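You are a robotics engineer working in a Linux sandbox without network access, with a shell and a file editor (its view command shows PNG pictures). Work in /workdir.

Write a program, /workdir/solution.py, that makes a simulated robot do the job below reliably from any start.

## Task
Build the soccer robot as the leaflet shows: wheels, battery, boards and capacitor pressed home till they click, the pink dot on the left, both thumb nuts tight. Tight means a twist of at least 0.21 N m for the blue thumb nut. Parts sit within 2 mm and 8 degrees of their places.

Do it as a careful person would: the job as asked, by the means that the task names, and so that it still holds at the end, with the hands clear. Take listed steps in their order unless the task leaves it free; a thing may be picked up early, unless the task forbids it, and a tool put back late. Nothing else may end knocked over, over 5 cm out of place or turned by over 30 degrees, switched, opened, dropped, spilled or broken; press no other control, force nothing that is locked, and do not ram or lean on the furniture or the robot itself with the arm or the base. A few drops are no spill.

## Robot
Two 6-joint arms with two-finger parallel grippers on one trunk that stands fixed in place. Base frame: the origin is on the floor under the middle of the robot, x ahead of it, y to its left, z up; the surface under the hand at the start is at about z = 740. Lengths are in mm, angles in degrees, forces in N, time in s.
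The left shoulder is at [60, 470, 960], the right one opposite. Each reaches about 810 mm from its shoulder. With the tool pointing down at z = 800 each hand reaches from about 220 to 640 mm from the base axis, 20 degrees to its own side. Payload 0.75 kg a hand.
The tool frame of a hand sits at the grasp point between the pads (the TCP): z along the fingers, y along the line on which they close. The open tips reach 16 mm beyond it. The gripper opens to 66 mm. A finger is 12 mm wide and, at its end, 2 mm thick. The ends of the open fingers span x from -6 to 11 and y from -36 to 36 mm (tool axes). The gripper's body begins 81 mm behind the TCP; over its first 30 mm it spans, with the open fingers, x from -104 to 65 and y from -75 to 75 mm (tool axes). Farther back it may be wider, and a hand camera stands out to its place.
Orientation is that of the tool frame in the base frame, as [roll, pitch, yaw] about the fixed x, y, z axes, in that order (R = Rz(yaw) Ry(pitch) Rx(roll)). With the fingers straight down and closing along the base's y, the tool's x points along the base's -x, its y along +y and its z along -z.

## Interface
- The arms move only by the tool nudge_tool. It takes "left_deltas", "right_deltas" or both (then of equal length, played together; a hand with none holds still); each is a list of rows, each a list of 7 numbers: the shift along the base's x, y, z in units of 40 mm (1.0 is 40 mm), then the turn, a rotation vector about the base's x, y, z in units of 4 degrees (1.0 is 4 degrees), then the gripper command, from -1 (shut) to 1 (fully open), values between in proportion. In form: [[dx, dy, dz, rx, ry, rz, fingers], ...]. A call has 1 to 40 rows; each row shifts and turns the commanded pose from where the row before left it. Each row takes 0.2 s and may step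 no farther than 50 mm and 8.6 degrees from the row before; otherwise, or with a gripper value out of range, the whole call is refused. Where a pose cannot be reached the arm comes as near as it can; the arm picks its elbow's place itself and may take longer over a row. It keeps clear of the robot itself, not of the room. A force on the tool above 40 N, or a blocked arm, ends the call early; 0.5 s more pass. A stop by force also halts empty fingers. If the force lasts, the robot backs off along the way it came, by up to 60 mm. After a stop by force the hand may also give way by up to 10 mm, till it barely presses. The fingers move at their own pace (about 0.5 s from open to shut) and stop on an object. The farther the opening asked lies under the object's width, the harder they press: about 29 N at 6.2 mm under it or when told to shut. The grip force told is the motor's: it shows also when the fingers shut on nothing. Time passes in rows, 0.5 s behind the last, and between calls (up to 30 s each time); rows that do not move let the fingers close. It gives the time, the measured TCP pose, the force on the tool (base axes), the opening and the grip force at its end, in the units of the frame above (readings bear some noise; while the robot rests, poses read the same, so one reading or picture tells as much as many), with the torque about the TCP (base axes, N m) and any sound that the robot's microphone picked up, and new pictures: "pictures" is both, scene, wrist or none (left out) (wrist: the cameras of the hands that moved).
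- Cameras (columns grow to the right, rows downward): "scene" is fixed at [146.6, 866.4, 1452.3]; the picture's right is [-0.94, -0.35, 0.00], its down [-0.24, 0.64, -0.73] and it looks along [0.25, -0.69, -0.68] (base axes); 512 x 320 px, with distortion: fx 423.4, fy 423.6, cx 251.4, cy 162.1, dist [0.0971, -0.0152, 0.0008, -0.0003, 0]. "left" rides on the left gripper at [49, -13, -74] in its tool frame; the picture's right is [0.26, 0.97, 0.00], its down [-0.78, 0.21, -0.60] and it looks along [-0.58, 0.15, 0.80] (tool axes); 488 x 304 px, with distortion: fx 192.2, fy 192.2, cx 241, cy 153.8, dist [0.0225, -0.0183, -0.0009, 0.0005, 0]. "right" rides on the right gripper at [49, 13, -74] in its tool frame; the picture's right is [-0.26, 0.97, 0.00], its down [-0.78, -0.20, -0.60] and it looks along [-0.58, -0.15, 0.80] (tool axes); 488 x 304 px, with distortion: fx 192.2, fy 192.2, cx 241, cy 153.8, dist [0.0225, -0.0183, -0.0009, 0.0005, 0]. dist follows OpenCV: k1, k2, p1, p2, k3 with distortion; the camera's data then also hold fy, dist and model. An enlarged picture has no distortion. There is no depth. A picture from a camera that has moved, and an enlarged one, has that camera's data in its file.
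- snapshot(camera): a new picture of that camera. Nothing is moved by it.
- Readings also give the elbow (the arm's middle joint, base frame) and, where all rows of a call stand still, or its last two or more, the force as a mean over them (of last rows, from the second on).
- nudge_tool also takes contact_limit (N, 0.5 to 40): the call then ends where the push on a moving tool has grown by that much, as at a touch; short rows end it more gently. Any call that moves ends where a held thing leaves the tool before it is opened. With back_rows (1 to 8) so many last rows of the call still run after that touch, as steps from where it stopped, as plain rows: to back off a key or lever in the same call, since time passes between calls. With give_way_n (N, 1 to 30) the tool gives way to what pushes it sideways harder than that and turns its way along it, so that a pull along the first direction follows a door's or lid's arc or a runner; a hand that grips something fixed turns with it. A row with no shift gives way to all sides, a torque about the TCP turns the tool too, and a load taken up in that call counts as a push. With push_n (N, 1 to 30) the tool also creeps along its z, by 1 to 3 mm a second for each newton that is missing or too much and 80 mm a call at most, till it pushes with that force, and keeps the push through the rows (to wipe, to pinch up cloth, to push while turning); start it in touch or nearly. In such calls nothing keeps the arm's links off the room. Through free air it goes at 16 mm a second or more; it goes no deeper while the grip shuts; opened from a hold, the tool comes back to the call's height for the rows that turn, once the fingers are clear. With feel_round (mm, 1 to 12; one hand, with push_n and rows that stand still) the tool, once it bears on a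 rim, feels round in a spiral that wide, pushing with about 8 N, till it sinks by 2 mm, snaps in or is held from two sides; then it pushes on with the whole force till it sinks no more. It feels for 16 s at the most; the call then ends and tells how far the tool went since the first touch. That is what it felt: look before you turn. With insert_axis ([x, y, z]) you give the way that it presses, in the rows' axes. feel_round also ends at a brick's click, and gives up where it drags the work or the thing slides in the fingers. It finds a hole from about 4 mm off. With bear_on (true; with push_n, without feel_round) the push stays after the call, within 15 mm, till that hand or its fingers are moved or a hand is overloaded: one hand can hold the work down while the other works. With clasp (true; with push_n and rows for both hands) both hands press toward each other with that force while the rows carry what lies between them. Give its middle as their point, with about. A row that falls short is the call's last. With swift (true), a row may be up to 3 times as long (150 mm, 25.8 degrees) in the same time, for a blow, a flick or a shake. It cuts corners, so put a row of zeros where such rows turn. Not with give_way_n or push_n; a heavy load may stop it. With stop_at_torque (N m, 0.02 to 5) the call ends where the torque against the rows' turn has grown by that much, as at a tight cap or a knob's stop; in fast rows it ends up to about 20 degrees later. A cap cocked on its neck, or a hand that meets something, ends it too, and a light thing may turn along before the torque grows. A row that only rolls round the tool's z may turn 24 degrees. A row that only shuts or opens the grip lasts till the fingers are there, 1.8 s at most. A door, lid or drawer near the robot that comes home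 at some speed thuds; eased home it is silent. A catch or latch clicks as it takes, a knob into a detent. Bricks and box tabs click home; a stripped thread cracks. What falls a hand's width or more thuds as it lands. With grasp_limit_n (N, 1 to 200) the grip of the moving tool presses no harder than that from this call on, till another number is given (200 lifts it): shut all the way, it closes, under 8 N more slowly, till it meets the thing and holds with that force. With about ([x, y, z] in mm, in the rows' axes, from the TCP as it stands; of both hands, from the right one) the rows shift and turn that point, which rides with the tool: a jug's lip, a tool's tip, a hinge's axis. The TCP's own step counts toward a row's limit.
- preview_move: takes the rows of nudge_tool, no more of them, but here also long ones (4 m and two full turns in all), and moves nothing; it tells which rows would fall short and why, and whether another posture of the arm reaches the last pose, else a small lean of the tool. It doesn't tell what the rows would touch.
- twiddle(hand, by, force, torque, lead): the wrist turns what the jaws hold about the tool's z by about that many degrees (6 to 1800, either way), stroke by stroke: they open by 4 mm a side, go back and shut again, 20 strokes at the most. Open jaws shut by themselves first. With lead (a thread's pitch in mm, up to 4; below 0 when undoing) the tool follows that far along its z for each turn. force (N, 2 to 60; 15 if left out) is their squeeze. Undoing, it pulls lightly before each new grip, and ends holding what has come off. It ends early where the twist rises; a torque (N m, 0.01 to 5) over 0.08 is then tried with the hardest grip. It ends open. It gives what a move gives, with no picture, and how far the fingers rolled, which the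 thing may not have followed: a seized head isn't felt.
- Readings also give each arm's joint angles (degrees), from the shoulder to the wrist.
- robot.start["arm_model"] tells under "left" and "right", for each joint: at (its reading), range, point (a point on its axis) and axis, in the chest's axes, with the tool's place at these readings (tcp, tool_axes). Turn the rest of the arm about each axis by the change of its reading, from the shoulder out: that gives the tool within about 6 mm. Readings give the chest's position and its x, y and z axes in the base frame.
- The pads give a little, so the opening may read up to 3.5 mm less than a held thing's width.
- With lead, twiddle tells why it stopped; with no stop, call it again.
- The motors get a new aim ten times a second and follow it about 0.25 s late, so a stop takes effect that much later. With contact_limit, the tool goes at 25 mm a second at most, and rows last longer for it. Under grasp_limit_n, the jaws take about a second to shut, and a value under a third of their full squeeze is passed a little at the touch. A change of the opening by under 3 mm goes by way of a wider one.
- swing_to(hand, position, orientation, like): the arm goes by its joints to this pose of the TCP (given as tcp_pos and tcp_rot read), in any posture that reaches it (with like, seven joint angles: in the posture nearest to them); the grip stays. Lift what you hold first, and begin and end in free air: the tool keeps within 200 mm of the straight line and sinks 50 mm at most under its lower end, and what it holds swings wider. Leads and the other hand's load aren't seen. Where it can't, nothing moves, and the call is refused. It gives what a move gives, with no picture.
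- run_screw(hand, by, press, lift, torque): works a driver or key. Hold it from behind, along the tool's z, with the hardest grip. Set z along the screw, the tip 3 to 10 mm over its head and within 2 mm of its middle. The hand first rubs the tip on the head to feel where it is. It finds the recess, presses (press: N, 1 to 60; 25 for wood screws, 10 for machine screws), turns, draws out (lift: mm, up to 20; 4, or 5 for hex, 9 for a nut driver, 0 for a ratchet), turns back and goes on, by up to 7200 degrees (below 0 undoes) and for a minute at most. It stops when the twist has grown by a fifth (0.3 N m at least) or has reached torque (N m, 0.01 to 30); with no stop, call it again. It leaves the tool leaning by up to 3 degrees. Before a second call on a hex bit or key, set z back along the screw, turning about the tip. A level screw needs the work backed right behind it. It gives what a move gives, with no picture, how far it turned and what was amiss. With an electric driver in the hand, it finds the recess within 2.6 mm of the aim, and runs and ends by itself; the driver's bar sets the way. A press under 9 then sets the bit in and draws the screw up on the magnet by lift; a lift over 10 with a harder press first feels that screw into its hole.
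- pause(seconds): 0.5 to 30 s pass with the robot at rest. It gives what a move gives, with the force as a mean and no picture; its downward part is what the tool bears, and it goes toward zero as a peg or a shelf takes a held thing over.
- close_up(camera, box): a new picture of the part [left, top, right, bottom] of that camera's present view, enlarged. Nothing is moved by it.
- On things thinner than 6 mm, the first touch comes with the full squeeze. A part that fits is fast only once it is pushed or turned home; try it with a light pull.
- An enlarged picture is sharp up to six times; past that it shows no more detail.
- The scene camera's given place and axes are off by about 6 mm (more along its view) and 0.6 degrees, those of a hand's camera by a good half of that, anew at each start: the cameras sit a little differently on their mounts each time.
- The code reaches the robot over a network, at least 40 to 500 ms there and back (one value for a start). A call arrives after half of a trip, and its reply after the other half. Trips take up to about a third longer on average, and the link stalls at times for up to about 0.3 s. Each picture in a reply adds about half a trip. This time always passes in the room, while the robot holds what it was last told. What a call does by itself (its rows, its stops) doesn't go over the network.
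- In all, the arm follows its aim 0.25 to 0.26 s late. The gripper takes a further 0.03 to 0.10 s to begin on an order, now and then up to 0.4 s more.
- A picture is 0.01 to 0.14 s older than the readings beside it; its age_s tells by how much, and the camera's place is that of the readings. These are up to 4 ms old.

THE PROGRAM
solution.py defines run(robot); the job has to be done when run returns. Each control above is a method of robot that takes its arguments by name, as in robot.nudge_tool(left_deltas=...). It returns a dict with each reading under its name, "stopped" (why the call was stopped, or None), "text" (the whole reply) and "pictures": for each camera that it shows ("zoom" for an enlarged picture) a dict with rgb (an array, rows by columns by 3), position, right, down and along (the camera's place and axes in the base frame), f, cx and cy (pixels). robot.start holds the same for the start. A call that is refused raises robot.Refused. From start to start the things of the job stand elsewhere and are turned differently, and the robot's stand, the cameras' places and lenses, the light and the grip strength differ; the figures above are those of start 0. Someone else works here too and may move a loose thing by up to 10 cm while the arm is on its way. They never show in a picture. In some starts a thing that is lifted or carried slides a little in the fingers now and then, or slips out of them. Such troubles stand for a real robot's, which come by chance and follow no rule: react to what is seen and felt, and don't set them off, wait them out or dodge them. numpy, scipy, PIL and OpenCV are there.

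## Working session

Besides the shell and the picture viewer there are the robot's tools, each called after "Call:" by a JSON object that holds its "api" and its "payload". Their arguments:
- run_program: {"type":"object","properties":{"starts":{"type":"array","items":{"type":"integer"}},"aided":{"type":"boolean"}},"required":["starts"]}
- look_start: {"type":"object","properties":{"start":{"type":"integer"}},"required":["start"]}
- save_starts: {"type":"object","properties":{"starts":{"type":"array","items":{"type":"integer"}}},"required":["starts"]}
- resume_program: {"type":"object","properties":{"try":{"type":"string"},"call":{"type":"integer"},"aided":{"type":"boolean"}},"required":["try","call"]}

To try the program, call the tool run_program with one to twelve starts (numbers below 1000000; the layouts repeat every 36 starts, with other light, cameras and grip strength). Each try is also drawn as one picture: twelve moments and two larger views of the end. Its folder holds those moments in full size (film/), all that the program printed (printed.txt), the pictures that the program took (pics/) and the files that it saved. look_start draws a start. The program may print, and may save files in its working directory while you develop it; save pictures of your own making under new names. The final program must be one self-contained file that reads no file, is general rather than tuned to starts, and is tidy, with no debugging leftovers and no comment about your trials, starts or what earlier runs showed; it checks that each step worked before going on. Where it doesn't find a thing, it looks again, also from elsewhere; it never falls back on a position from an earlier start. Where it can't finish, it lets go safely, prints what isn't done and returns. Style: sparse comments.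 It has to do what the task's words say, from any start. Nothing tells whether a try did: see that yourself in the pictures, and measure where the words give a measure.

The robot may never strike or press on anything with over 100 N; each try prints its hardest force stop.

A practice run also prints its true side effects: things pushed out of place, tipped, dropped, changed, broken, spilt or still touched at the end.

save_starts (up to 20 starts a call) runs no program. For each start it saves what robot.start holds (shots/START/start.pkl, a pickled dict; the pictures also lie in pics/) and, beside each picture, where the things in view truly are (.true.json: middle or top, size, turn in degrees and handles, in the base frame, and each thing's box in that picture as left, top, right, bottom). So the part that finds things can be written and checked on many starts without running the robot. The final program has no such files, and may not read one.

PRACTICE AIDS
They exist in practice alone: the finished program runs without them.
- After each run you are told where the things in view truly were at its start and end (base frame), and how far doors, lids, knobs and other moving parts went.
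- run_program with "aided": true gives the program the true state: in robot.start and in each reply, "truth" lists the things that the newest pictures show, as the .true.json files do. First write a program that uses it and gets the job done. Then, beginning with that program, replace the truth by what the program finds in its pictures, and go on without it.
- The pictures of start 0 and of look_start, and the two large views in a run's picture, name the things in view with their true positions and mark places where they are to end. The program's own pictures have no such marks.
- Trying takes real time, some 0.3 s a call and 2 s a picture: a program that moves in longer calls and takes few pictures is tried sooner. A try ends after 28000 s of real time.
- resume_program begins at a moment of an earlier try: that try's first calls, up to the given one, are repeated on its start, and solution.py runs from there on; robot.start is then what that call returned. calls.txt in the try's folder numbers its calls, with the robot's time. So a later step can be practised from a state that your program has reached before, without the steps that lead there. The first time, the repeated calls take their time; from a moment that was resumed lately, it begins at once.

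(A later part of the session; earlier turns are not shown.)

```bash
cd /workdir && W=160 ./tl 042_start43 396 503 "sight\|news" | cut -c1-130 | awk 'NR<45'; echo; W=130 ./tl 042_start41 813 900 "sight\|news\|find" | tail -12; echo;  W=130 ./tl 042_start44 600 713 "sight\|news"
```

```text
396 #81 find 0.85 [-1. -0.5 0.3] [-0.9 0.6 0.8] sd 2.53 T463,-13,788 E467,-9,789
396 after [-1. -0.5 0.3 -0.9 0.6 0.8] [0.3 1. 0.7 1.7 2.5 0.8]
396 #83 find 0.75 [-0.1 -0.2 0 ] [0.4 -0.3 -0.6] sd 5.0 T463,-13,788 E467,-9,788
396 after [-1.1 -0.7 0.3 -0.5 0.4 0.2] [0.3 0.3 0.5 3.4 5. 0.5]
396 SAVED 19 call 233 min 12 cpu 78 rss 462
396 WAY motor left 7.5 True None [-0.6 0 -0.8 7.8 0 24.7]
412 #84 find 0.92 [-1.5 0.4 -0.5] [0 0.1 0 ] sd 5.0 T320,156,774 E322,161,774
414 #85 find 0.88 [0 0.1 -0.4] [0 0 0.] sd 2.0 T320,156,774 E322,161,773
417 gripped motor 23.8 25 [0.6 -0.2 0.6 0 -0.1 0 ]
419 #86 find 0.97 [-0.1 0.1 -2.5] [-0.2 -0.9 0 ] sd 0.99 T320,156,818 E321,161,815
419 WAY motor left 5.8 True None [-0.7 0 -0.8 7.2 -0.3 26.4]
428 #88 find 0.90 [-0.4 0.5 0 ] [-0.3 -0.3 0.1] sd 0.87 T463,94,828 E467,98,827
428 aim [-0.1 -1.2 -21.2 0.1 0.1 0 ] [0.9 1. 0.5 1.1 1.3 0.8]
437 watch 5 1.7 0.6 1.4 191.1 [80.9 50 -30.9] [56. -70.5 -43.6]
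438 #90 find 0.91 [-0.2 0.2 0.1] [0.1 0 0 ] sd 0.87 T463,94,827 E467,98,826
438 #92 find 0.89 [1.1 2. -1.2] [0.5 0.4 0.1] sd 1.17 T463,94,827 E467,100,827
438 aim [0.8 -2.4 -21.2 -0.4 -0.3 0.1] [0.4 0.3 0.3 0.8 1. 0.7]
440 near 10.6 [0.9 -1.3 0 ] [-0.2 -0.6 0 ] [-6.6 5.2 2.8]
440 #94 find 0.96 [-0.1 0.1 0.2] [-0.3 -0.3 0.2] sd 0.87 T462,93,817 E466,98,817
440 #96 find 0.80 [1.2 1.4 -0.8] [0.2 0.1 -0.2] sd 1.19 T462,93,817 E467,99,817
440 aim [0.9 -1.5 -11.1 -0.3 -0.2 -0.1] [0.4 0.3 0.3 0.8 1. 0.7]
443 near 5.3 [1.2 -0.5 0 ] [-0.4 -0.2 -0.2] [-6.1 5.6 3. ]
444 near 1.4 [-0.3 -1. 0 ] [-0.4 0 0 ] [-5.6 2.9 2.6]
445 down 16.9 16.8 [0.5 -0.2 0 -0.2 0 -0.2] [-3.6 3.1 3. ] 
446 down 14.3 12.6 [0.6 -0.7 0 -0.3 -0.2 -0.1] [-6.9 3.4 3.7] 
448 down 10.1 8.4 [0.6 -1. 0 -0.4 -0.1 0 ] [-7.3 3.9 3.6] 
449 down 5.0 5.7 [0 -0.3 0 -0.2 0.1 0.2] [-7.2 5.1 6.4] 
450 down 2.5 5.4 [-0.5 -0.2 0 -0.2 0.5 0.4] [-10.1 11.4 11.2] 
451 down 0.9 5.3 [-0.6 -0.2 0 -0.2 0.6 0.4] [-12.1 14.6 13.6] 
456 rocked 5.2 [-0.6 -0.3 0 0.1 0.8 0.5] [-10.3 10.3 10.6] 
457 down 0.7 5.0 [-0.8 -0.2 0 0 0.8 0.6] [-13.7 16.3 14.6] 
457 #98 find 0.93 [0 -0.2 0.1] [0.1 0 0.1] sd 0.88 T464,92,793 E468,96,793
457 #100 find 0.75 [1.1 1.6 -0.6] [0.5 0.3 -0.4] sd 1.2 T464,92,793 E468,97,793
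457 aim [0.2 0.3 0 -0.3 -0.2 0.8] [0.4 0.3 0.3 0.8 1. 0.7]
457 left 5.3 [0.2 0.2 0 -0.3 -0.2 0.8] [-13.7 16.3 14.6] 
459 down 2.8 5.1 [0.1 0.1 0 -0.1 0.7 0.8] [-4.2 6.1 11.7] 
460 down 0.6 5.1 [0.2 0.1 0 -0.2 0.6 0.8] [-14.1 14.8 12.6] 
461 down -1.4 4.9 [-0.2 0.2 0 -0.4 1. 0.9] [-18.5 21. 18.5] 
466 rocked 4.9 [0 0.2 0 0.2 1. 0.7] [-16.4 17.1 17.3] 
468 down -1.6 4.9 [0 0.2 0 0.2 1. 0.7] [-13.6 14.9 15.1] 
469 down -3.6 4.8 [-0.2 0.2 0 0.1 1. 0.8] [-18.8 18.4 19.7] 
469 #102 find 0.85 [0.3 -0.3 0.2] [0.3 0.2 -0.1] sd 0.97 T464,92,793 E468,97,792
469 #104 find 0.80 [1.8 1.7 -1.1] [0.3 0.3 -0.3] sd 2.38 T464,92,793 E469,98,792
469 aim [0.1 0.6 0 0.3 0.2 0.9] [0.4 0.3 0.3 0.9 1.2 0.8]

884 down 3.7 10.3 [-0.4 -0.3 0 0.7 -0.5 -0.4] [7.8 1.8 12.9] 
889 rocked 10.1 [-0.4 -0.2 0 0.8 -0.6 -0.3] [-1.8 5.7 12. ] 
890 down 3.6 10.1 [-0.4 -0.2 0 1. -0.5 -0.2] [9.1 1. 11.4] 
890 aim [0.8 -1. 0 0.7 -0.7 -0.4] [0.3 0.3 0.4 0.9 0.9 0.4]
890 left 10.7 [1. -0.8 0 0.7 -0.7 -0.4] [9.1 1. 11.4] 
892 down 8.2 10.7 [1. -0.7 0 0.3 -0.5 -0.2] [-24.3 10.4 8.5] 
893 down 6.2 10.7 [0.9 -0.7 0 0.2 -0.5 0 ] [-29.6 13.3 9.7] 
894 down 4.2 10.6 [0.9 -0.7 0 0.2 -0.6 -0.1] [-26.3 12.7 11.5] 
896 down 2.1 10.6 [0.9 -0.6 0 0.2 -0.7 -0.1] [-22. 12.8 14. ] 
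899 ~ stopped in row 13 (left hand): the force on the tool passed its limit at 40 N (the readings are from after the stop); the co
899 rocked 10.7 [1.1 -0.8 0 0.4 -1.5 -0.5] [-1.7 0.9 3. ] 
899 TROUBLE the left arm was stopped: stopped in row 13 (left hand): the force on the tool passed its limit at 40 N (the readings 

600 #126 find 0.91 [0.1 0.1 -0.2] [0 0 -0.1] sd 0.75 T493,-66,826 E496,-66,825
600 #128 find 0.70 [-1.9 -1.7 -2.1] [0.8 -0.8 1.1] sd 2.08 T493,-66,826 E495,-68,826
600 aim [0.8 -0.1 -20.5 -0.5 0.5 -0.3] [0.3 0.3 0.3 1. 1. 0.4]
602 near 11.2 [1.8 1.4 0 ] [0.3 0 0 ] [-12.7 -9.3 0.3]
602 #130 find 0.89 [0.1 0 0.2] [0.2 -0.1 -0.2] sd 0.77 T494,-67,820 E497,-67,818
602 #132 find 0.82 [-0.4 -1.9 1.2] [0.3 -0.3 0.8] sd 1.2 T494,-67,820 E496,-69,820
602 aim [1.5 2.5 -13.2 0 0 0 ] [0.3 0.3 0.3 0.9 0.9 0.4]
605 near 4.0 [1.7 0.6 0 ] [0 -0.3 -0.3] [-13. -9.4 1.6]
606 near 2.2 [0.8 0.4 0 ] [0 -0.2 0.1] [-10 -8.9 0.8]
607 down 17.7 16.3 [1.5 0.7 0 0.1 -0.3 0.1] [-10.4 -6.7 2.1] 
608 down 13.8 13.0 [0.3 1.3 0 0.2 -0.2 0 ] [-9. -7.4 1.3] 
609 down 10.5 9.7 [0.4 1.3 0 -0.1 -0.1 0.1] [3.1 2.3 2.6] 
610 down 5.0 3.8 [1.1 0.5 0 0.2 -0.2 -0.2] [-12.2 -9.4 1.4] 
611 down 1.3 0.1 [0.4 1.3 0 0.2 -0.2 -0.3] [1.8 3.7 2.4] 
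612 down -2.4 -0.5 [-0.2 0.7 0 -0.1 0 0 ] [7.6 4.3 11.2] 
613 down -4 -0.5 [-0.2 0.6 0 0 0.1 0 ] [-7.7 -8. 9.2] 
613 #134 find 0.80 [-0.3 -0.2 -0.1] [-0.2 0.1 0 ] sd 0.93 T496,-65,788 E499,-65,787
613 #136 find 0.83 [-0.5 -0.3 1.7] [0.4 -0.4 0.4] sd 2.15 T496,-65,788 E498,-66,789
613 aim [-0.7 0.3 0.3 0.1 -0.1 0.2] [0.3 0.4 0.3 1.1 1.1 0.6]
613 left -0.3 [-0.7 0.3 0 0.1 -0.1 0.2] [-7.7 -8. 9.2] 
619 #138 find 0.82 [0.9 0.4 0.2] [0.6 -0.6 1.4] sd 2.2 T496,-65,788 E498,-65,789
619 after [0.9 0.4 0.2 0.6 -0.6 1.4] [0.3 1. 0.7 2.1 2.2 0.7]
619 SAVED 16 call 365 min 17 cpu 107 rss 462
619 WAY wheel left 4.2 True None [-0.6 0 -0.8 5.2 0 19.8]
630 #139 find 0.89 [-0.2 -0.5 -0.1] [0.2 0 0 ] sd 0.2 T377,128,748 E378,126,748
632 #140 find 0.77 [0.1 0.4 0.1] [0.1 0 0.1] sd 0.14 T377,128,748 E378,126,748
637 ~ stopped in row 1 (left hand): the force on the tool passed its limit at 40 N (the readings are from after the stop); the com
637 gripped wheel 13.0 55.5 [-10 1.4 -12.7 1.7 0.7 -1.4]
637 TROUBLE the wheel is not in the grip
682 studied wheel 3 0.00 0.81 [3.8 -2.6 0 -0.2 0 0 ]
682 WAY wheel left 4.2 True None [0.6 0 -0.8 -5.2 0 19.8]
690 #141 find 0.84 [-0.3 -0.3 -0.2] [0.1 0 0 ] sd 0.2 T381,125,748 E382,124,748
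692 #142 find 0.77 [0.1 0.4 0.3] [0 0 0.] sd 0.14 T381,125,748 E382,124,748
701 gripped wheel 54.4 55.5 [-8.9 -5.2 -7.5 0.6 0 -1.8]
702 ~ stopped in row 4 (left hand): the force on the tool passed its limit at 40 N (the readings are from after the stop); the com
702 TROUBLE the left arm was stopped: stopped in row 4 (left hand): the force on the tool passed its limit at 40 N (the readings a
702 WAY wheel left 1.0 True None [0.4 -0.5 -0.8 -6.6 8.9 27.3]
712 TROUBLE the wheel slipped out
```

```bash
cd /workdir; wc -l dev/*.py | tail -30; cat mk go; ls runs | tail -15
```

```text
   471 dev/plan.py
    17 dev/rect.py
    11 dev/s1.py
     9 dev/s2.py
     6 dev/s3.py
    19 dev/s4.py
    38 dev/s5.py
    17 dev/s6.py
    26 dev/s7.py
     5 dev/s8.py
    17 dev/show.py
    13 dev/stub.py
    30 dev/sv.py
    35 dev/t1.py
    37 dev/t10.py
    18 dev/t2.py
    27 dev/t3.py
    45 dev/t4.py
    42 dev/t5.py
    38 dev/t6.py
    15 dev/t7.py
    20 dev/t8.py
    14 dev/t9.py
    66 dev/tools.py
    87 dev/trace.py
    10 dev/truth.py
   369 dev/vis.py
    43 dev/x.py
    12 dev/x2.py
  3935 total
#!/bin/bash
cd /workdir/dev; cat kin.py vis.py parts.py arm.py plan.py $(ls find.py 2>/dev/null) job.py trace.py "$@" > ../solution.py; python3 -m py_compile ../solution.py
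#!/bin/bash
# go LAST [RUN CALL]
cd /workdir; if [ -n "$2" ]; then R="'$(ls -d /workdir/runs/$2*)/s$(printf %04d $3).pkl'"; else R=None; fi
echo "RESUME, LAST, MOST, CAP = $R, '$1', ${MOST:-4}, ${CAP:-70}" > dev/cfg.py; ./mk cfg.py t7.py
037_start2
038_start2
039_start2
040_start2
041_start2
042_start37
042_start39
042_start40
042_start41
042_start42
042_start43
042_start44
042_start45
042_start46
042_start47
```

```bash
cd /workdir; cat dev/job.py | head -620
```

```text
# ---------------------------------------------------------------- the work

# Places (x, y, z), yaw and tilt of the left hand from which its camera takes in the table; the last four are spares.
OVERVIEWS = ((330, 530, 1070, -90, 0), (330, 460, 1070, -120, -20), (555, 390, 1070, -120, -20), (555, 530, 1070, -90, -10),
             (465, 180, 1020, 30, -20), (330, 180, 1070, -30, -10), (375, 250, 1070, -90, -20),
             (510, 250, 1070, 60, 12), (240, 180, 1070, 0, 12), (300, 330, 1000, -30, 0), (450, 400, 1000, 0, 0))
CLICKS = ('wheel', 'battery', 'capacitor', 'blue', 'red')
LANDMARKS = ('motor', 'deck', 'solenoid', 'battery', 'bar')
# Twists (N m) on a thumb nut: one that shows that it is down, the least that is asked, and one that leaves no doubt.
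SEATED, TIGHT, FIRM = 0.13, 0.21, 0.33
# How far short of its seat a part that does not click may be let go.
LET_GO = {'solenoid': 3, 'motor': 4, 'deck': 12, 'spacer': 45, 'bar': 10, 'nut': 6}


class Lost(Trouble):
    """The part is not in the hand, or not where it was."""


class Missing(Trouble):
    """Trying again cannot help."""


class Shifted(Trouble):
    """The chassis is not where it was."""


def overview_pose(side, spot):
    x, y, z, yaw, tilt = spot
    k = 1 if side == 'left' else -1
    return pose((x, k * y, z), turn(Z * k * yaw) @ turn(-Y * tilt) @ DOWN)


def box_round(thing, T=None, margin=0.):
    shape = thing.kind.shape
    corners = np.array(np.meshgrid(*np.c_[shape.lo - margin, shape.hi + margin])).reshape(3, -1).T
    return apply(thing.T if T is None else T, corners)


def in_place(thing, T, doubt):
    off = misfit(thing.kind, thing.T, T)
    return np.linalg.norm(off[:3] * (1, 1, 0.3 if thing.kind.name == 'nut' else 1)) < 1.3 + 0.7 * doubt and np.linalg.norm(off[3:]) < 4 + 2 * doubt


def bias(view, p):
    """Covariance of what no fit can tell: edges that lie a little off the model's put a thing nearer or farther."""
    sight = np.r_[p - view.T[:3, 3], 0, 0, 0]
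    return spread([0.25] * 6) + np.outer(sight, sight) / 110 ** 2


class Job:
    def __init__(self, robot):
        self.robot, self.world, self.searches = robot, World(), []
        self.arms = {side: Arm(robot, side) for side in SIDES}

    # ---- moving

    def route(self, arm, goal):
        """Joint readings that lead to the goal clear of everything, lifted as far as that takes."""
        world, side, other = self.world, arm.side, self.arms[OTHER[arm.side]]
        points = thin(np.vstack(world.around(SHOULDER[side], 1100, arm.held)), 7)
        tall = thin(points[points[:, 2] > TABLE + 60], 20)
        bodies = [(gripper(side, opened(max(arm.width, 33 * arm.grip + 33), 1)), EYE)]
        if arm.held:
            bodies.append((arm.held.kind.bounds, inv(arm.hold.grip)))

        def room(q):
            T = fk(side, q + arm.offsets)
            near = points[np.abs(points - T[:3, 3]).max(1) < 270]
            gaps = [min(clearance(shape, T @ H, near), apply(T @ H, shape.tips)[:, 2].min() - TABLE) for shape, H in bodies]
            return min(*gaps, limb_gap(side, q, tall), arms_gap(side, q + arm.offsets, other.side, other.q + other.offsets) / 3)

        ends = np.array([arm.q, goal])
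        apart = np.abs(np.diff(ends, axis=0)[0]) @ (8, 8, 5, 3, 3, 1.2)
        s = (1 - np.cos(np.linspace(0, np.pi, int(apart / 45) + 4)))[:, None] / 2
        floor = np.minimum(10, np.minimum(room(arm.q) - 1 + s * apart / 12, room(goal) - 1 + (1 - s) * apart / 12))[:, 0]
        best = -np.inf, None
        for lift, draw in ((0, 0), (30, 0), (70, 0), (120, 30), (180, 80), (120, 150), (250, 150)):
            path = ends[0] + s * (ends[1] - ends[0])
            if lift:
                u = np.linspace(0, 1, len(s))
                for k in range(1, len(s) - 1):
                    path[k, :3] = raised(side, path[k], *np.multiply((lift, draw), min(1, 3.5 * u[k], 3.5 - 3.5 * u[k])))
            gap = min(room(q) - f for q, f in zip(path[1:-1], floor[1:-1]))
            best = max(best, (gap, path), key=lambda b: b[0])
            if gap >= 0:
                break
        trace('route', side, best[0], lift, len(s))
        if best[0] < -6:
            raise Trouble('no free way for the %s arm' % side)
        return best[1][1:]

    def travel(self, arm, G):
        q = arm.aim(G)
        if np.isnan(q).any():
            raise Trouble('a pose is out of reach')
        if arm.adrift:
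            arm.anchor()
        arm.follow(self.route(arm, q))
        self.check(arm)

    def check(self, arm):
        stopped, thing = arm.reply['stopped'], arm.held
        if arm.way_out and 'snap' in arm.heard:
            return
        if thing and (arm.width < max(arm.hold.width - 9, 0.4 * arm.hold.width - 1.5) or 'left the tool' in str(stopped) and arm.width < arm.hold.width - 1):
            self.drop(arm)
        if stopped:
            raise Trouble('the %s arm was stopped: %s' % (arm.side, stopped))

    def drop(self, arm):
        thing, arm.held = arm.held, None
        self.world.lose(thing, arm.T[:3, 3])
        raise Lost('the %s slipped out' % thing.kind.name)

    def rest(self, arm):
        k = 1 if arm.side == 'left' else -1
        if k * arm.T[1, 3] < 420 or arm.T[2, 3] < 930:
            self.travel(arm, pose((380, 470 * k, 980), DOWN))

    # ---- seeing

    def scenery(self, view, *without):
        things = [(t.kind.shape, t.T) for t in self.world.things if t not in without and t is not self.world.carried]
        for arm in self.arms.values():
            things.append((fingers_shape(round(arm.width, 1)), view.tool if arm is view.arm else arm.T))
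            if arm is not view.arm:
                things.append((palm(arm.side), arm.T))
            if arm.held and arm.held not in without:
                things.append((arm.held.kind.shape, arm.T @ inv(arm.hold.grip)))
        eye, ahead = view.T[:3, 3], view.rays(view.size / 2)
        cone = np.arctan(np.linalg.norm(view.size) / 2 / view.f)
        return [(shape, T) for shape, T in things for to in [apply(T, shape.mid) - eye]
                if np.arccos(unit(to) @ ahead) < cone + np.arcsin(min(1, shape.radius / np.linalg.norm(to)))]

    def find(self, view, thing, slack, hunt, T=None, fix=EYE):
        """Like locate, for a part that is looked for at T, with the rest of the scene moved by fix."""
        T = thing.T if T is None else T
        others = [(shape, U if U is view.tool else fix @ U) for shape, U in self.scenery(view, thing)]
        found, share, cov = locate(view, thing.kind.shape, T, others, slack, hunt, spins=(0, 7.5, -7.5) if thing.kind.name == 'wheel' else (0,))
        trace('find', view, [(thing.kind.shape, found)], others, share, found, T, cov)
        return found, share, cov

    def sight(self, view, fix=EYE, *without):
        """The correction that lays the assembly as it is known on the one in this picture, or None, and its covariance."""
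        chassis = self.world.chassis
        riders = [t for t in self.world.things if t.fitted and t.kind.name in LANDMARKS and t not in without]
        others = [(shape, U if U is view.tool else fix @ U) for shape, U in self.scenery(view, chassis, *riders)]
        T, share, cov = locate(view, chassis.kind.shape, fix @ chassis.T, others, (2, 2, 2, .6, .6, .8), 9,
                               [(t.kind.shape, inv(chassis.T) @ t.T) for t in riders])
        trace('sight', view, [(t.kind.shape, T @ inv(chassis.T) @ t.T) for t in (chassis, *riders)], others, share, T, chassis.T, cov)
        return T @ inv(chassis.T) if share > 0.5 else None, cov

    def grope(self, arm, view, tool, fix=EYE, doubt=0):
        """Look for the held part where the hand at tool should have it. It may have swung between the pads."""
        thing, T, pads = arm.held, tool @ inv(arm.hold.grip), apply(tool, (PAD, 0, TIP - 4))
        lever = carried(np.eye(3), apply(T, thing.kind.shape.mid) - pads)
        slack = lever @ spread((1.5, .4, 1.5, 1, 4, 1), tool) @ lever.T + spread((0, 0, 0, 0, 0, 5 * (thing.kind.name == 'capacitor')), T) + doubt
        best = T, 0.35, slack
        for swung in (0, 10, -10, 22, -22, 38, -38):
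            found = self.find(view, thing, slack, 8, nudged(T, np.r_[0, 0, 0, swung * tool[:3, 1]], pads), fix)
            if found[1] > best[1] + 0.07:
                best = found
            if best[1] > 0.6:
                break
        return best

    def feel(self, arm, view, fix=EYE):
        """Measure how the part sits in the hand. Gives the covariance of that."""
        T, share, cov = self.grope(arm, view, view.tool, fix)
        arm.hold = arm.hold._replace(grip=inv(T) @ view.tool)
        if share < 0.4 and arm.width < 1:
            self.drop(arm)
        return cov

    def viewpoints(self, point, tilts, distance):
        """Arm, tool pose and direction of view for the easy poses from which a free hand sees this point."""
        points = thin(np.vstack(self.world.around(point, 500)), 8)
        for arm in (a for a in self.arms.values() if not a.held):
            for yaw, tilt, roll in np.array(np.meshgrid(range(-120, 121, 20), tilts, (0, 60, -60))).reshape(3, -1).T:
                G = self.view_pose(arm, point, yaw, tilt, roll, distance)
                q, eye = ik(arm.side, G), (G @ arm.camera)[:3, 3]
                if strain(q) < 4 and G[2, 3] > TABLE + 60 and clearance(gripper(arm.side, 66), G, points) > 11 and limb_gap(arm.side, q, points) > 15:
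                    way, along = unit(point - eye), (point - points) @ unit(point - eye)
                    blocked = ((np.linalg.norm(np.cross(points - point, way), axis=1) < 14) & (along > 35)).sum()
                    yield strain(q) / 3 + abs(roll) / 90 + min(blocked, 12) / 3, arm, G, way

    def glances(self, point, radius, tilts, distance, count):
        """Close pictures of a place from directions as different as can be had."""
        options, ways = list(self.viewpoints(point, tilts, distance)), []
        while options and len(ways) < count:
            _, arm, G, way = min(options, key=lambda o: o[0] + 6 * max([o[3] @ w for w in ways], default=0))
            options = [o for o in options if o[3] @ way < 0.94]
            try:
                self.rest(self.arms[OTHER[arm.side]])
                arm.grip = 1.
                self.travel(arm, G)
            except Lost:
                raise
            except Trouble:
                continue
            ways.append(way)
            arm.send([arm.cmd])
            yield arm.look(point + radius * np.vstack([np.eye(3), -np.eye(3)]))

    def study(self, thing):
        """Take a closer look at a part whose pose is in doubt."""
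        world, name = self.world, thing.kind.name
        views = list(self.glances(thing.centre, thing.kind.shape.radius + 14, (30, 45, 60), 230, 4 if name == 'capacitor' else 3))
        others = [t for t in world.things if t is not thing]
        T, share, _ = confirm(views, others, thing.kind, thing.T, (4, 4, 3, 3, 3, 5))
        found = detect(views, others, name, 1, thing.centre[2] > TABLE + 42, most=10) + [Thing(thing.kind, *settled(thing.kind, T), share)]
        found = max((t for t in found if np.linalg.norm(t.centre - thing.centre) < 30), key=lambda t: t.surety)
        trace('note', 'studied', name, len(views), '%.2f %.2f' % (share, found.surety), misfit(found.kind, thing.T, found.T))
        if found.surety > 0.5:
            thing.T, thing.slack = found.T, found.slack
        elif len(views) > 1:
            world.lose(thing, thing.centre)
            raise Lost('the %s is not where it was' % name)
        if name == 'capacitor':
            thing.T, thing.slack = keyed(views, others, thing.T), (*thing.slack[:5], 1 if thing.T[2, 2] > 0.9 else 4)
        thing.studied = True

    def search(self, name):
        """Look for missing parts of a kind, first round where one was last known."""
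        world, views = self.world, []
        near = np.r_[world.last_seen.get(name, world.chassis.centre)[:2], TABLE]

        def remoteness(option):
            p = apply(inv(overview_pose(*option) @ self.arms[option[0]].camera), near)
            return np.linalg.norm(p) + 500 * np.linalg.norm(np.maximum(np.abs(p[:2] / max(p[2], 1) - (0, -0.5)) - (0.9, 0.15), 0))
        for side, spot in sorted(((side, spot) for side in SIDES for spot in OVERVIEWS), key=remoteness):
            views.append(self.overview(side, spot))
            found = detect(views[-8:], world.things, name, world.missing(name), True, views[-2:], 12) if len(views) > 1 else []
            found = [t for t in found if t.surety > 0.7 - 0.025 * len(views)]
            if found:
                trace('note', 'refound', name, len(views), *[(t.centre, round(t.surety, 2), t.T[2, :3]) for t in found])
                world.things += found
                return

    def relocate(self):
        """Find the chassis anew, with all that is on it."""
        world, chassis = self.world, self.world.chassis
        built = [t for t in world.things if t.fitted]
        for arm in self.arms.values():
            self.rest(arm)
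        for view in self.glances(chassis.centre, 125, (20, 35), 290, 3):
            riders = [(t.kind.shape, inv(chassis.T) @ t.T) for t in built if t.kind.name in LANDMARKS]
            T, share, _ = locate(view, chassis.kind.shape, chassis.T, self.scenery(view, *built), (8, 8, 4, 3, 3, 4), 35, riders, (0, 8, -8, 16, -16))
            trace('note', 'relocated', share, misfit(chassis.kind, chassis.T, T))
            if share > 0.6:
                move = T @ inv(chassis.T)
                for t in built:
                    t.T = move @ t.T
                return

    # ---- taking

    def take(self, thing, hold):
        arm, kind = self.arms[hold.side], thing.kind
        self.rest(self.arms[OTHER[hold.side]])
        G = hold.part @ hold.grip
        arm.grip = 1.
        thing.failed.append(hold)
        self.travel(arm, back(G, STANDOFF))
        for distance, slack in ((22, thing.slack), (0, np.multiply(thing.slack, (.4, .4, .6, .7, .7, .4)))):
            T, share, _ = self.find(arm.look(box_round(thing, margin=3 * slack[0])), thing, slack, 3 * slack[0])
            if share < 0.45:
                self.world.lose(thing, thing.centre)
                raise Lost('the %s is not where it was' % kind.name)
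            G, thing.T = nudged(G, misfit(kind, thing.T, T), thing.centre), T
            arm.grip = opened(hold.width) / 33 - 1
            arm.line(back(G, distance), pace=10)
            self.check(arm)
        arm.settle(G, 1.8, tries=2)
        arm.fingers(0)
        trace('note', 'gripped', kind.name, arm.width, hold.width, arm.miss(G))
        if abs(arm.width - hold.width + 1.5) > 4.5:
            thing.studied, thing.surety = False, 0
            raise Trouble('the %s is not in the grip' % kind.name)
        arm.held = self.world.carried = thing
        aligning = np.degrees(np.cross(thing.T[:3, :3] @ hold.grip[:3, 1], G[:3, 1]))
        aligning -= thing.T[:3, 2] * (aligning @ thing.T[:3, 2]) * (kind.name == 'capacitor')
< truncated lines 285-349 >
...rm.side]], pose(goal.way * (goal.stroke + 12)) @ seat
        point = apply(entry, kind.shape.mid) - goal.way * kind.lead
        tip = carried(np.eye(3), -goal.way * kind.lead)
        tip = np.vstack([(np.eye(3) - 0.8 * np.outer(goal.way, goal.way)) @ tip[:3], 0.15 * (np.eye(3) - kind.round * np.outer(seat[:3, 2], seat[:3, 2])) @ tip[3:]])
        postures = [ik(arm.side, U) for U in (arm.T, seat @ arm.hold.grip, back(seat @ arm.hold.grip, STANDOFF))]
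        spots = [(cost + distance / 120, V, sight * distance) for distance in np.add((190, 245, 300), max(kind.shape.radius - 35, 0))
                 for cost, _, V, sight in self.viewpoints(point, (35, 50, 62), distance)]
        options = []
        for cost, V, sight in sorted(spots, key=lambda s: s[0]):
            if options and cost + 2.5 > min(o[0] for o in options):
                break
            q = ik(watcher.side, V)
            if all(unit(sight) @ unit(o[2]) < 0.98 for o in options) and all(arms_gap(watcher.side, q, arm.side, r) > 27 for r in postures) and limb_gap(
                    arm.side, postures[0], np.linspace(point - sight, point, 12)) > 15:
                options.append((cost + 5 * np.sqrt(np.trace(tip @ self.promise(arm, entry, V, watcher, doubt) @ tip.T)), V, sight, cost))
        for cost, V, sight, c0 in sorted(options, key=lambda o: o[0])[:3]:
            try:
                self.travel(watcher, V)
            except Trouble:
                continue
            trace('note', 'watch', len(options), c0, (cost - c0) / 5, np.sqrt(np.trace(tip @ doubt @ tip.T)), np.linalg.norm(sight), 100 * unit(sight), 100 * unit(point - (arm.T @ arm.camera)[:3, 3]))
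            watcher.send([watcher.cmd])
            return True
        return False

    def glimpse(self, arm, eye, seat, fixes):
        """A picture of the held part and its seat, and the covariance (about the part) with which it shows the chassis; None if it does not."""
        thing, T = arm.held, arm.T @ inv(arm.hold.grip)
        view = eye.look(np.vstack([box_round(thing, T, 5), box_round(thing, seat, 38)]))
        fix, cov = self.sight(view, fixes[eye])
        if fix is None:
            return view, None
        fixes[eye], lever = fix, carried(np.eye(3), apply(T, thing.kind.shape.mid) - self.world.chassis.centre)
        return view, 2 * lever @ cov @ lever.T + bias(view, apply(T, thing.kind.shape.mid))

    def aim_at(self, arm, seat, goal, fixes):
        """Look at the part and its seat with the cameras in fixes. Gives the tool's pose at the seat, the part's leading point and the covariance."""
        kind, way, watcher = arm.held.kind, goal.way, self.arms[OTHER[arm.side]]
        view, own = self.glimpse(arm, arm, seat, fixes)
        in_hand = 2 * self.feel(arm, view, fixes[arm])
        doubt = in_hand + (spread((2, 2, 2, .6, .6, 1)) if own is None else own)
        tool = inv(fixes[arm]) @ arm.T
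        T = tool @ inv(arm.hold.grip)
        view, other = self.glimpse(arm, watcher, seat, fixes) if watcher in fixes else (None, None)
        if other is not None:
            seen, share, cov = self.grope(arm, view, fixes[watcher] @ tool, fixes[watcher], spread((2.5, 2.5, 2.5, 1, 1, 1)))
            if share > 0.45:
                centre, gain = apply(T, kind.shape.mid), np.linalg.inv(doubt + 2 * cov + other)
                news = misfit(kind, T, inv(fixes[watcher]) @ seen)
                trace('note', 'news', news, news @ gain @ news, in_hand @ gain @ news)
                arm.hold = arm.hold._replace(grip=inv(nudged(T, in_hand @ gain @ news, centre)) @ tool)
                T, doubt = nudged(T, doubt @ gain @ news, centre), doubt - doubt @ gain @ doubt
        elif own is None and watcher in fixes:
            raise Shifted('the chassis is not where it was')
        height = np.clip(-misfit(kind, T, seat)[:3] @ way, 0, goal.stroke)
        miss = misfit(kind, T, pose(way * height) @ seat)
        trace('note', 'aim', miss, np.sqrt(np.diag(doubt)))
        G = pose(-way * height) @ nudged(arm.T, miss, apply(arm.T @ inv(arm.hold.grip), kind.shape.mid))
        return G, apply(inv(arm.hold.grip), kind.shape.mid) - kind.lead * way @ arm.T[:3, :3], doubt

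    def approach(self, arm, seat, goal, fixes):
        """Bring the part just before its seat, in one direction, so that the joints' friction does not turn round."""
        way, aside = goal.way, np.zeros(3)
        for attempt in range(3):
            for height in (12, 6, 2.5):
                if height > 3:
                    G, lead, _ = self.aim_at(arm, seat, goal, fixes)
                arm.creep(pose(way * (goal.stroke + height) + aside) @ G, lead, way)
                self.check(arm)
                off = arm.miss(G, lead)[:3]
                left, off = -off @ way, off - way * (off @ way)
                aside = np.clip(aside + 0.35 * off * (height < 10), -1.5, 1.5)
                trace('note', 'near', left - goal.stroke, off, arm.miss(G, lead)[3:], arm.force)
                if left < goal.stroke + 3.5 and height < 10:
                    break
            if np.linalg.norm(off) < 1.4 + 0.4 * attempt or attempt == 2:
                return pose(aside) @ G, lead
            arm.line(pose(way * (goal.stroke + 19)) @ G, pace=8)

    def slide(self, arm, G, lead, goal, rocks=()):
        """Lead the part toward its seat, rocking it by these amounts where it catches."""
        way, rocks, lag, idle = goal.way, list(rocks), 4.5, arm.force @ goal.way
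        left = aim = -arm.miss(G, lead)[:3] @ way
        while left > -1 and 'snap' not in arm.heard:
            step = 2.5 if left > goal.stroke - 8 or left < 8 or left - aim > 2 else min(9, left - 5)
            aim = max(min(aim, left) - step, left - max(step, lag), -4)
            arm.creep(pose(way * aim) @ G, lead, way, free=False)
            was, left = left, -arm.miss(G, lead)[:3] @ way
            trace('note', 'down', aim, left, arm.miss(pose(way * left) @ G, lead), arm.force, arm.heard)
            self.check(arm)
            if was - left < 0.9 and (left - aim > lag - 1.3 or aim == -4):
                if arm.force @ way < idle + 2 and lag < 7 and aim > -4:
                    lag += 2
                    continue
                if left < 2.5 or not rocks:
                    return
                arm.rock(pose(way * aim) @ G, lead, way, rocks.pop(0))
                left = -arm.miss(G, lead)[:3] @ way
                trace('note', 'rocked', left, arm.miss(pose(way * left) @ G, lead), arm.force, arm.heard)
                self.check(arm)

    def release(self, arm):
        arm.relax()
        arm.fingers(opened(arm.hold.width, 5))
        arm.held = self.world.carried = None
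        arm.line(back(arm.T, 30), pace=8, free=False)
        arm.grip = 1.
        arm.line(pose(Z * 15) @ back(arm.T, 20))

    def insert(self, arm, seat, goal, fixes):
        """Try to bring the held part home. Tells whether it is far enough in to be let go."""
        name, way, left = arm.held.kind.name, goal.way, np.inf
        G, lead = self.approach(arm, seat, goal, fixes)
        for rocks in ([1.3], [2.2], [1.5], []):
            self.slide(arm, G, lead, goal, rocks)
            if 'snap' in arm.heard:
                return True
            G, lead, _ = self.aim_at(arm, seat, goal, fixes)
            was, left = left, -arm.miss(G, lead)[:3] @ way
            trace('note', 'left', left, arm.miss(pose(way * left) @ G, lead), arm.force, arm.heard)
            if np.linalg.norm(arm.miss(G)[3:]) > 7:
                return left < LET_GO.get(name, 0)
            if left < (goal.stroke - 5 if name in CLICKS else 1.5) or left > was - 0.8:
                break
        if name not in CLICKS or left > goal.stroke - 4 or np.linalg.norm(np.cross(arm.miss(G, lead)[:3], way)) > 3.5:
            return left < LET_GO.get(name, 0)
        for force in range(6, 13 if name == 'wheel' else 25, 3):
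            arm.push(G, -way * force, lead)
            trace('note', 'push', force, arm.miss(G, lead), arm.force, arm.heard, arm.reply['stopped'])
            self.check(arm)
            if 'snap' in arm.heard:
                return True
        arm.relax()
        return 'snap' in arm.heard

    def put(self, arm, goal):
        thing, way, other = arm.held, goal.way, self.arms[OTHER[arm.side]]
        name = thing.kind.name
        place = min((Station(self.world, arm.side, thing, goal, arm.hold, askew).best(0) for askew in (False, True)), key=lambda h: h.cost)
        thing.failed.append(arm.hold)
        if not np.isfinite(place.cost):
            raise Trouble('the %s cannot be put on its place with this grip' % name)
        self.rest(other)
        self.travel(arm, pose(way * (goal.stroke + 32)) @ place.part @ arm.hold.grip)
        arm.heard = ''
        if not goal.final:
            self.feel(arm, arm.look(box_round(thing, arm.T @ inv(arm.hold.grip), 8)))
            G = place.part @ arm.hold.grip
            arm.line(pose(way * goal.stroke) @ G, pace=8)
            self.slide(arm, pose(-2 * way) @ G, np.zeros(3), goal)
            thing.T, thing.slack, thing.failed = place.part, (4, 4, 1.5, .5, .5, 5), []
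            return self.release(arm)
        above = pose(way * (goal.stroke + 21)) @ place.part
        arm.line(above @ arm.hold.grip, pace=8)
        self.check(arm)
        fixes = {arm: EYE}
        if self.watch(arm, place.part, goal, self.aim_at(arm, place.part, goal, fixes)[2]):
            fixes[other] = EYE
        arm.way_out = way, apply(above, thing.kind.shape.mid)
        for twist, lift in ((0, 0.4), (4, 1.2), (-4, 0), (8, 0.8), (-8, 0))[:5 if name == 'capacitor' else 3]:
            if self.insert(arm, pose(Z * lift * (name == 'wheel')) @ place.part @ spin(Z, twist * (name == 'capacitor')), goal, fixes):
                break
            self.withdraw(arm)
        else:
            raise Trouble('the %s does not go in' % name)
        snapped, arm.way_out = 'snap' in arm.heard, None
        thing.T, thing.fitted = goal.T, True
        self.release(arm)
        self.verify(thing, goal, list(fixes)[::-1], snapped)

    def withdraw(self, arm):
        """Draw the held part straight back out of its seat."""
        way, clear = arm.way_out
        if arm.adrift:
            arm.relax()
        gap = (clear - apply(arm.T @ inv(arm.hold.grip), arm.held.kind.shape.mid)) @ way
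        arm.line(pose(way * max(gap, 2)) @ arm.T, pace=6, free=False)
        self.check(arm)
        if arm.adrift:
            arm.anchor()

    def measure(self, thing, first, within):
        """Where a fitted part truly is, from as many sides as it takes to know it that well; None if it is not seen."""
        T, cov, seen = thing.T, spread((2, 2, 3, 3, 3, 3)), False
        for view in itertools.chain(first, self.glances(thing.centre, thing.kind.shape.radius + 45, (45, 60), 230, 3)):
            fix, _ = self.sight(view, EYE, thing)
            if fix is not None:
                found, share, tight = self.find(view, thing, cov, 10, fix @ T, fix)
                if share > 0.5:
                    T, cov, seen = inv(fix) @ found, tight + spread([0.25] * 6), True
                    trace('note', 'after', misfit(thing.kind, thing.T, T), np.sqrt(np.diag(cov)))
                    if cov[2, 2] < within ** 2 and in_place(thing, T, within):
                        break
        return T if seen else None

    def verify(self, thing, goal, eyes, snapped):
        """Make sure that the part has stayed in its place; if not, count it as loose again."""
        name, within = thing.kind.name, 2 if snapped or thing.kind.name == 'nut' else 0.7
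        T = self.measure(thing, (eye.look(box_round(thing, margin=35)) for eye in eyes), within)
        if snapped if T is None else in_place(thing, T, within):
            return
        thing.fitted = False
        if T is None:
            self.world.lose(thing, thing.centre)
            raise Lost('the %s is not in its place' % name)
        thing.T, thing.slack, thing.exit = T, (2, 2, 2, 2, 2, 2), (goal.way, goal.stroke + 12)
        raise Trouble('the %s does not sit in its place' % name)

    # ---- getting on

    def back_off(self, arm):
        """Open the fingers and draw them away from whatever is between them."""
        arm.relax()
        arm.fingers(opened(max(arm.width, 33 * arm.grip + 25), 8), grasp_limit_n=200)
        arm.line(back(arm.T, 35), pace=8, free=False)
        arm.grip = 1.
        arm.line(pose(Z * 20) @ back(arm.T, 10), free=False)

    def recover(self, trouble):
        """Bring the hands back into free air after a step has failed."""
        trace('note', 'TROUBLE', trouble)
        for arm in sorted(self.arms.values(), key=lambda a: a.held is not None):
            try:
                if arm.held and arm.way_out:
                    self.withdraw(arm)
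                elif not arm.held and (arm.grip < 1 or arm.reply['stopped']):
                    self.back_off(arm)
            except Trouble:
                arm.anchor()
            arm.way_out = None
        if isinstance(trouble, Shifted):
            self.relocate()

    def next_way(self, name):
        world = self.world
        arm = next((a for a in self.arms.values() if a.held), None)
        if arm:
            way = choose(world, [arm.held], world.goals(name), arm.hold) if arm.held.kind.name == name else NO_WAY
            return way if way.thing else set_down(world, arm.held, arm.hold)
        if not world.loose(name) and self.searches.count(name) < 5:
            self.searches.append(name)
            self.search(name)
        if not world.loose(name):
            raise Missing('the %s is nowhere to be seen' % name)
        for thing in world.loose(name):
            if not thing.studied and (name in SOCKETS or thing.surety < 0.62):
                self.study(thing)
        way = choose(world, world.loose(name), world.goals(name))
        if way.thing:
            return way
        wanted = np.array([t.centre for t in world.loose(name)] + [g.T[:3, 3] for g in world.goals(name)])
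        for thing in sorted((t for t in world.things if not t.fitted), key=lambda t: np.linalg.norm(wanted - t.centre, axis=1).min())[:4]:
            way = aside(world, thing)
            if way.thing:
                return way
        raise Missing('there is no way to fit the %s' % name)

    def carry_out(self, way):
        trace('note', 'WAY', way.thing.kind.name, way.hold.side, way.cost, way.goal and way.goal.final, way.taker and way.taker.side, way.hold.grip[:3, 2:].T.ravel())
        arm = self.arms[way.hold.side]
        if not arm.held:
            self.take(way.thing, way.hold)
            if way.goal and not way.goal.final:
                self.put(arm, way.goal)
        elif way.taker:
            self.hand_over(arm, way.taker)
        else:
            self.put(arm, way.goal)

    def persist(self, step, done, tries):
        """Repeat a step, recovering from what goes wrong in it, till it is done."""
        trouble = Trouble('it takes too many tries')
```

```bash
cd /workdir; sed -n 280,352p dev/job.py
```

```text
            thing.studied, thing.surety = False, 0
            raise Trouble('the %s is not in the grip' % kind.name)
        arm.held = self.world.carried = thing
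        aligning = np.degrees(np.cross(thing.T[:3, :3] @ hold.grip[:3, 1], G[:3, 1]))
        aligning -= thing.T[:3, 2] * (aligning @ thing.T[:3, 2]) * (kind.name == 'capacitor')
        T = nudged(thing.T, np.r_[0, 0, 0, aligning], apply(G, (PAD, 0, TIP - 4)))
        arm.hold = hold._replace(grip=inv(T) @ G @ pose(apply(inv(G), arm.T[:3, 3]) * (1, 0, 1)))
        (way, stroke), thing.exit = thing.exit, (Z, 37)
        thing.failed.pop()
        arm.line(pose(way * (stroke + 8)) @ arm.T, pace=10, free=False)
        self.check(arm)
        self.feel(arm, arm.look(box_round(thing, arm.T @ inv(arm.hold.grip), 6)))

    def hand_over(self, giver, taker_hold):
        thing, taker = giver.held, self.arms[taker_hold.side]
        cost, T = meeting(self.world, thing.kind, giver.hold, taker_hold, True)
        thing.failed.append(taker_hold)
        if T is None:
            raise Trouble('the hands cannot meet')
        self.travel(giver, T @ giver.hold.grip)
        taker.grip = 1.
        self.travel(taker, back(T @ taker_hold.grip, STANDOFF))
        view = giver.look(box_round(thing, T, 10))
        view.on_table = False
        self.feel(giver, view)
        T = giver.T @ inv(giver.hold.grip)
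        for distance, slack in ((22, (3, 3, 3, 1.2, 1.2, 1.2)), (0, (1.2, 1.2, 1.2, 1, 1, 1))):
            view = taker.look(box_round(thing, T, 20))
            view.on_table = False
            hand = fingers_shape(round(giver.width, 1))
            others = [(s, U) for s, U in self.scenery(view, thing) if s is not hand or U is view.tool]
            found, share, cov = locate(view, thing.kind.shape, T, others, slack, 12, [(hand, giver.hold.grip)], good=0.6)
            trace('meet', view, [(thing.kind.shape, found), (hand, found @ giver.hold.grip)], others, share, found, T, cov)
            if share > 0.4:
                T = found
            taker.grip = opened(taker_hold.width) / 33 - 1
            taker.line(back(T @ taker_hold.grip, distance), pace=10)
            self.check(taker)
        taker.settle(T @ taker_hold.grip, 1.5, tries=2)
        taker.fingers(0)
        trace('note', 'taken', taker.width, taker_hold.width, taker.miss(T @ taker_hold.grip))
        if abs(taker.width - taker_hold.width + 1.5) > 4.5:
            raise Trouble('the %s did not change hands' % thing.kind.name)
        giver.fingers(opened(giver.hold.width, 9))
        taker.held, taker.hold, giver.held = thing, thing.failed.pop(), None
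        giver.line(back(giver.T, STANDOFF), pace=10)
        self.rest(giver)
        view = taker.look(box_round(thing, taker.T @ inv(taker_hold.grip), 6))
        view.on_table = False
        self.feel(taker, view)

    # ---- putting

    def promise(self, arm, T, V, watcher, doubt):
        """The covariance that is left of doubt about the held part at T once the watcher has seen it from V."""
        shape, camera = arm.held.kind.shape, V @ watcher.camera
        centre = apply(T, shape.mid)
        view = View(dict(rgb=np.zeros((304, 488, 3)), f=500, cx=244, cy=402, position=camera[:3, 3],
                         **dict(zip(('right', 'down', 'along'), camera[:3, :3].T))))
        others = [(t.kind.shape, t.T) for t in self.world.things if t.fitted] + [(gripper(arm.side, round(arm.width)), T @ arm.hold.grip)]
        e, H = Edges(view, shape, T, others, 8, 60), np.eye(6) / 400
        if len(e.P):
            W, _, across = e.place(T)
            J = edge_rows(view, W, across, centre)
            H = H + 0.5 * J.T @ (J * e.weight[:, None])
        return np.linalg.inv(np.linalg.inv(doubt) + np.linalg.inv(np.linalg.inv(H) + bias(view, centre)))

    def watch(self, arm, seat, goal, doubt):
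        """Bring the free hand's camera to where it best sees what the hand's own cannot. Tells whether that worked."""
        kind, watcher, entry = arm.held.kind, self.arms[OTHER[arm.side]], pose(goal.way * (goal.stroke + 12)) @ seat
        point = apply(entry, kind.shape.mid) - goal.way * kind.lead
        tip = carried(np.eye(3), -goal.way * kind.lead)
        tip = np.vstack([(np.eye(3) - 0.8 * np.outer(goal.way, goal.way)) @ tip[:3], 0.15 * (np.eye(3) - kind.round * np.outer(seat[:3, 2], seat[:3, 2])) @ tip[3:]])
```

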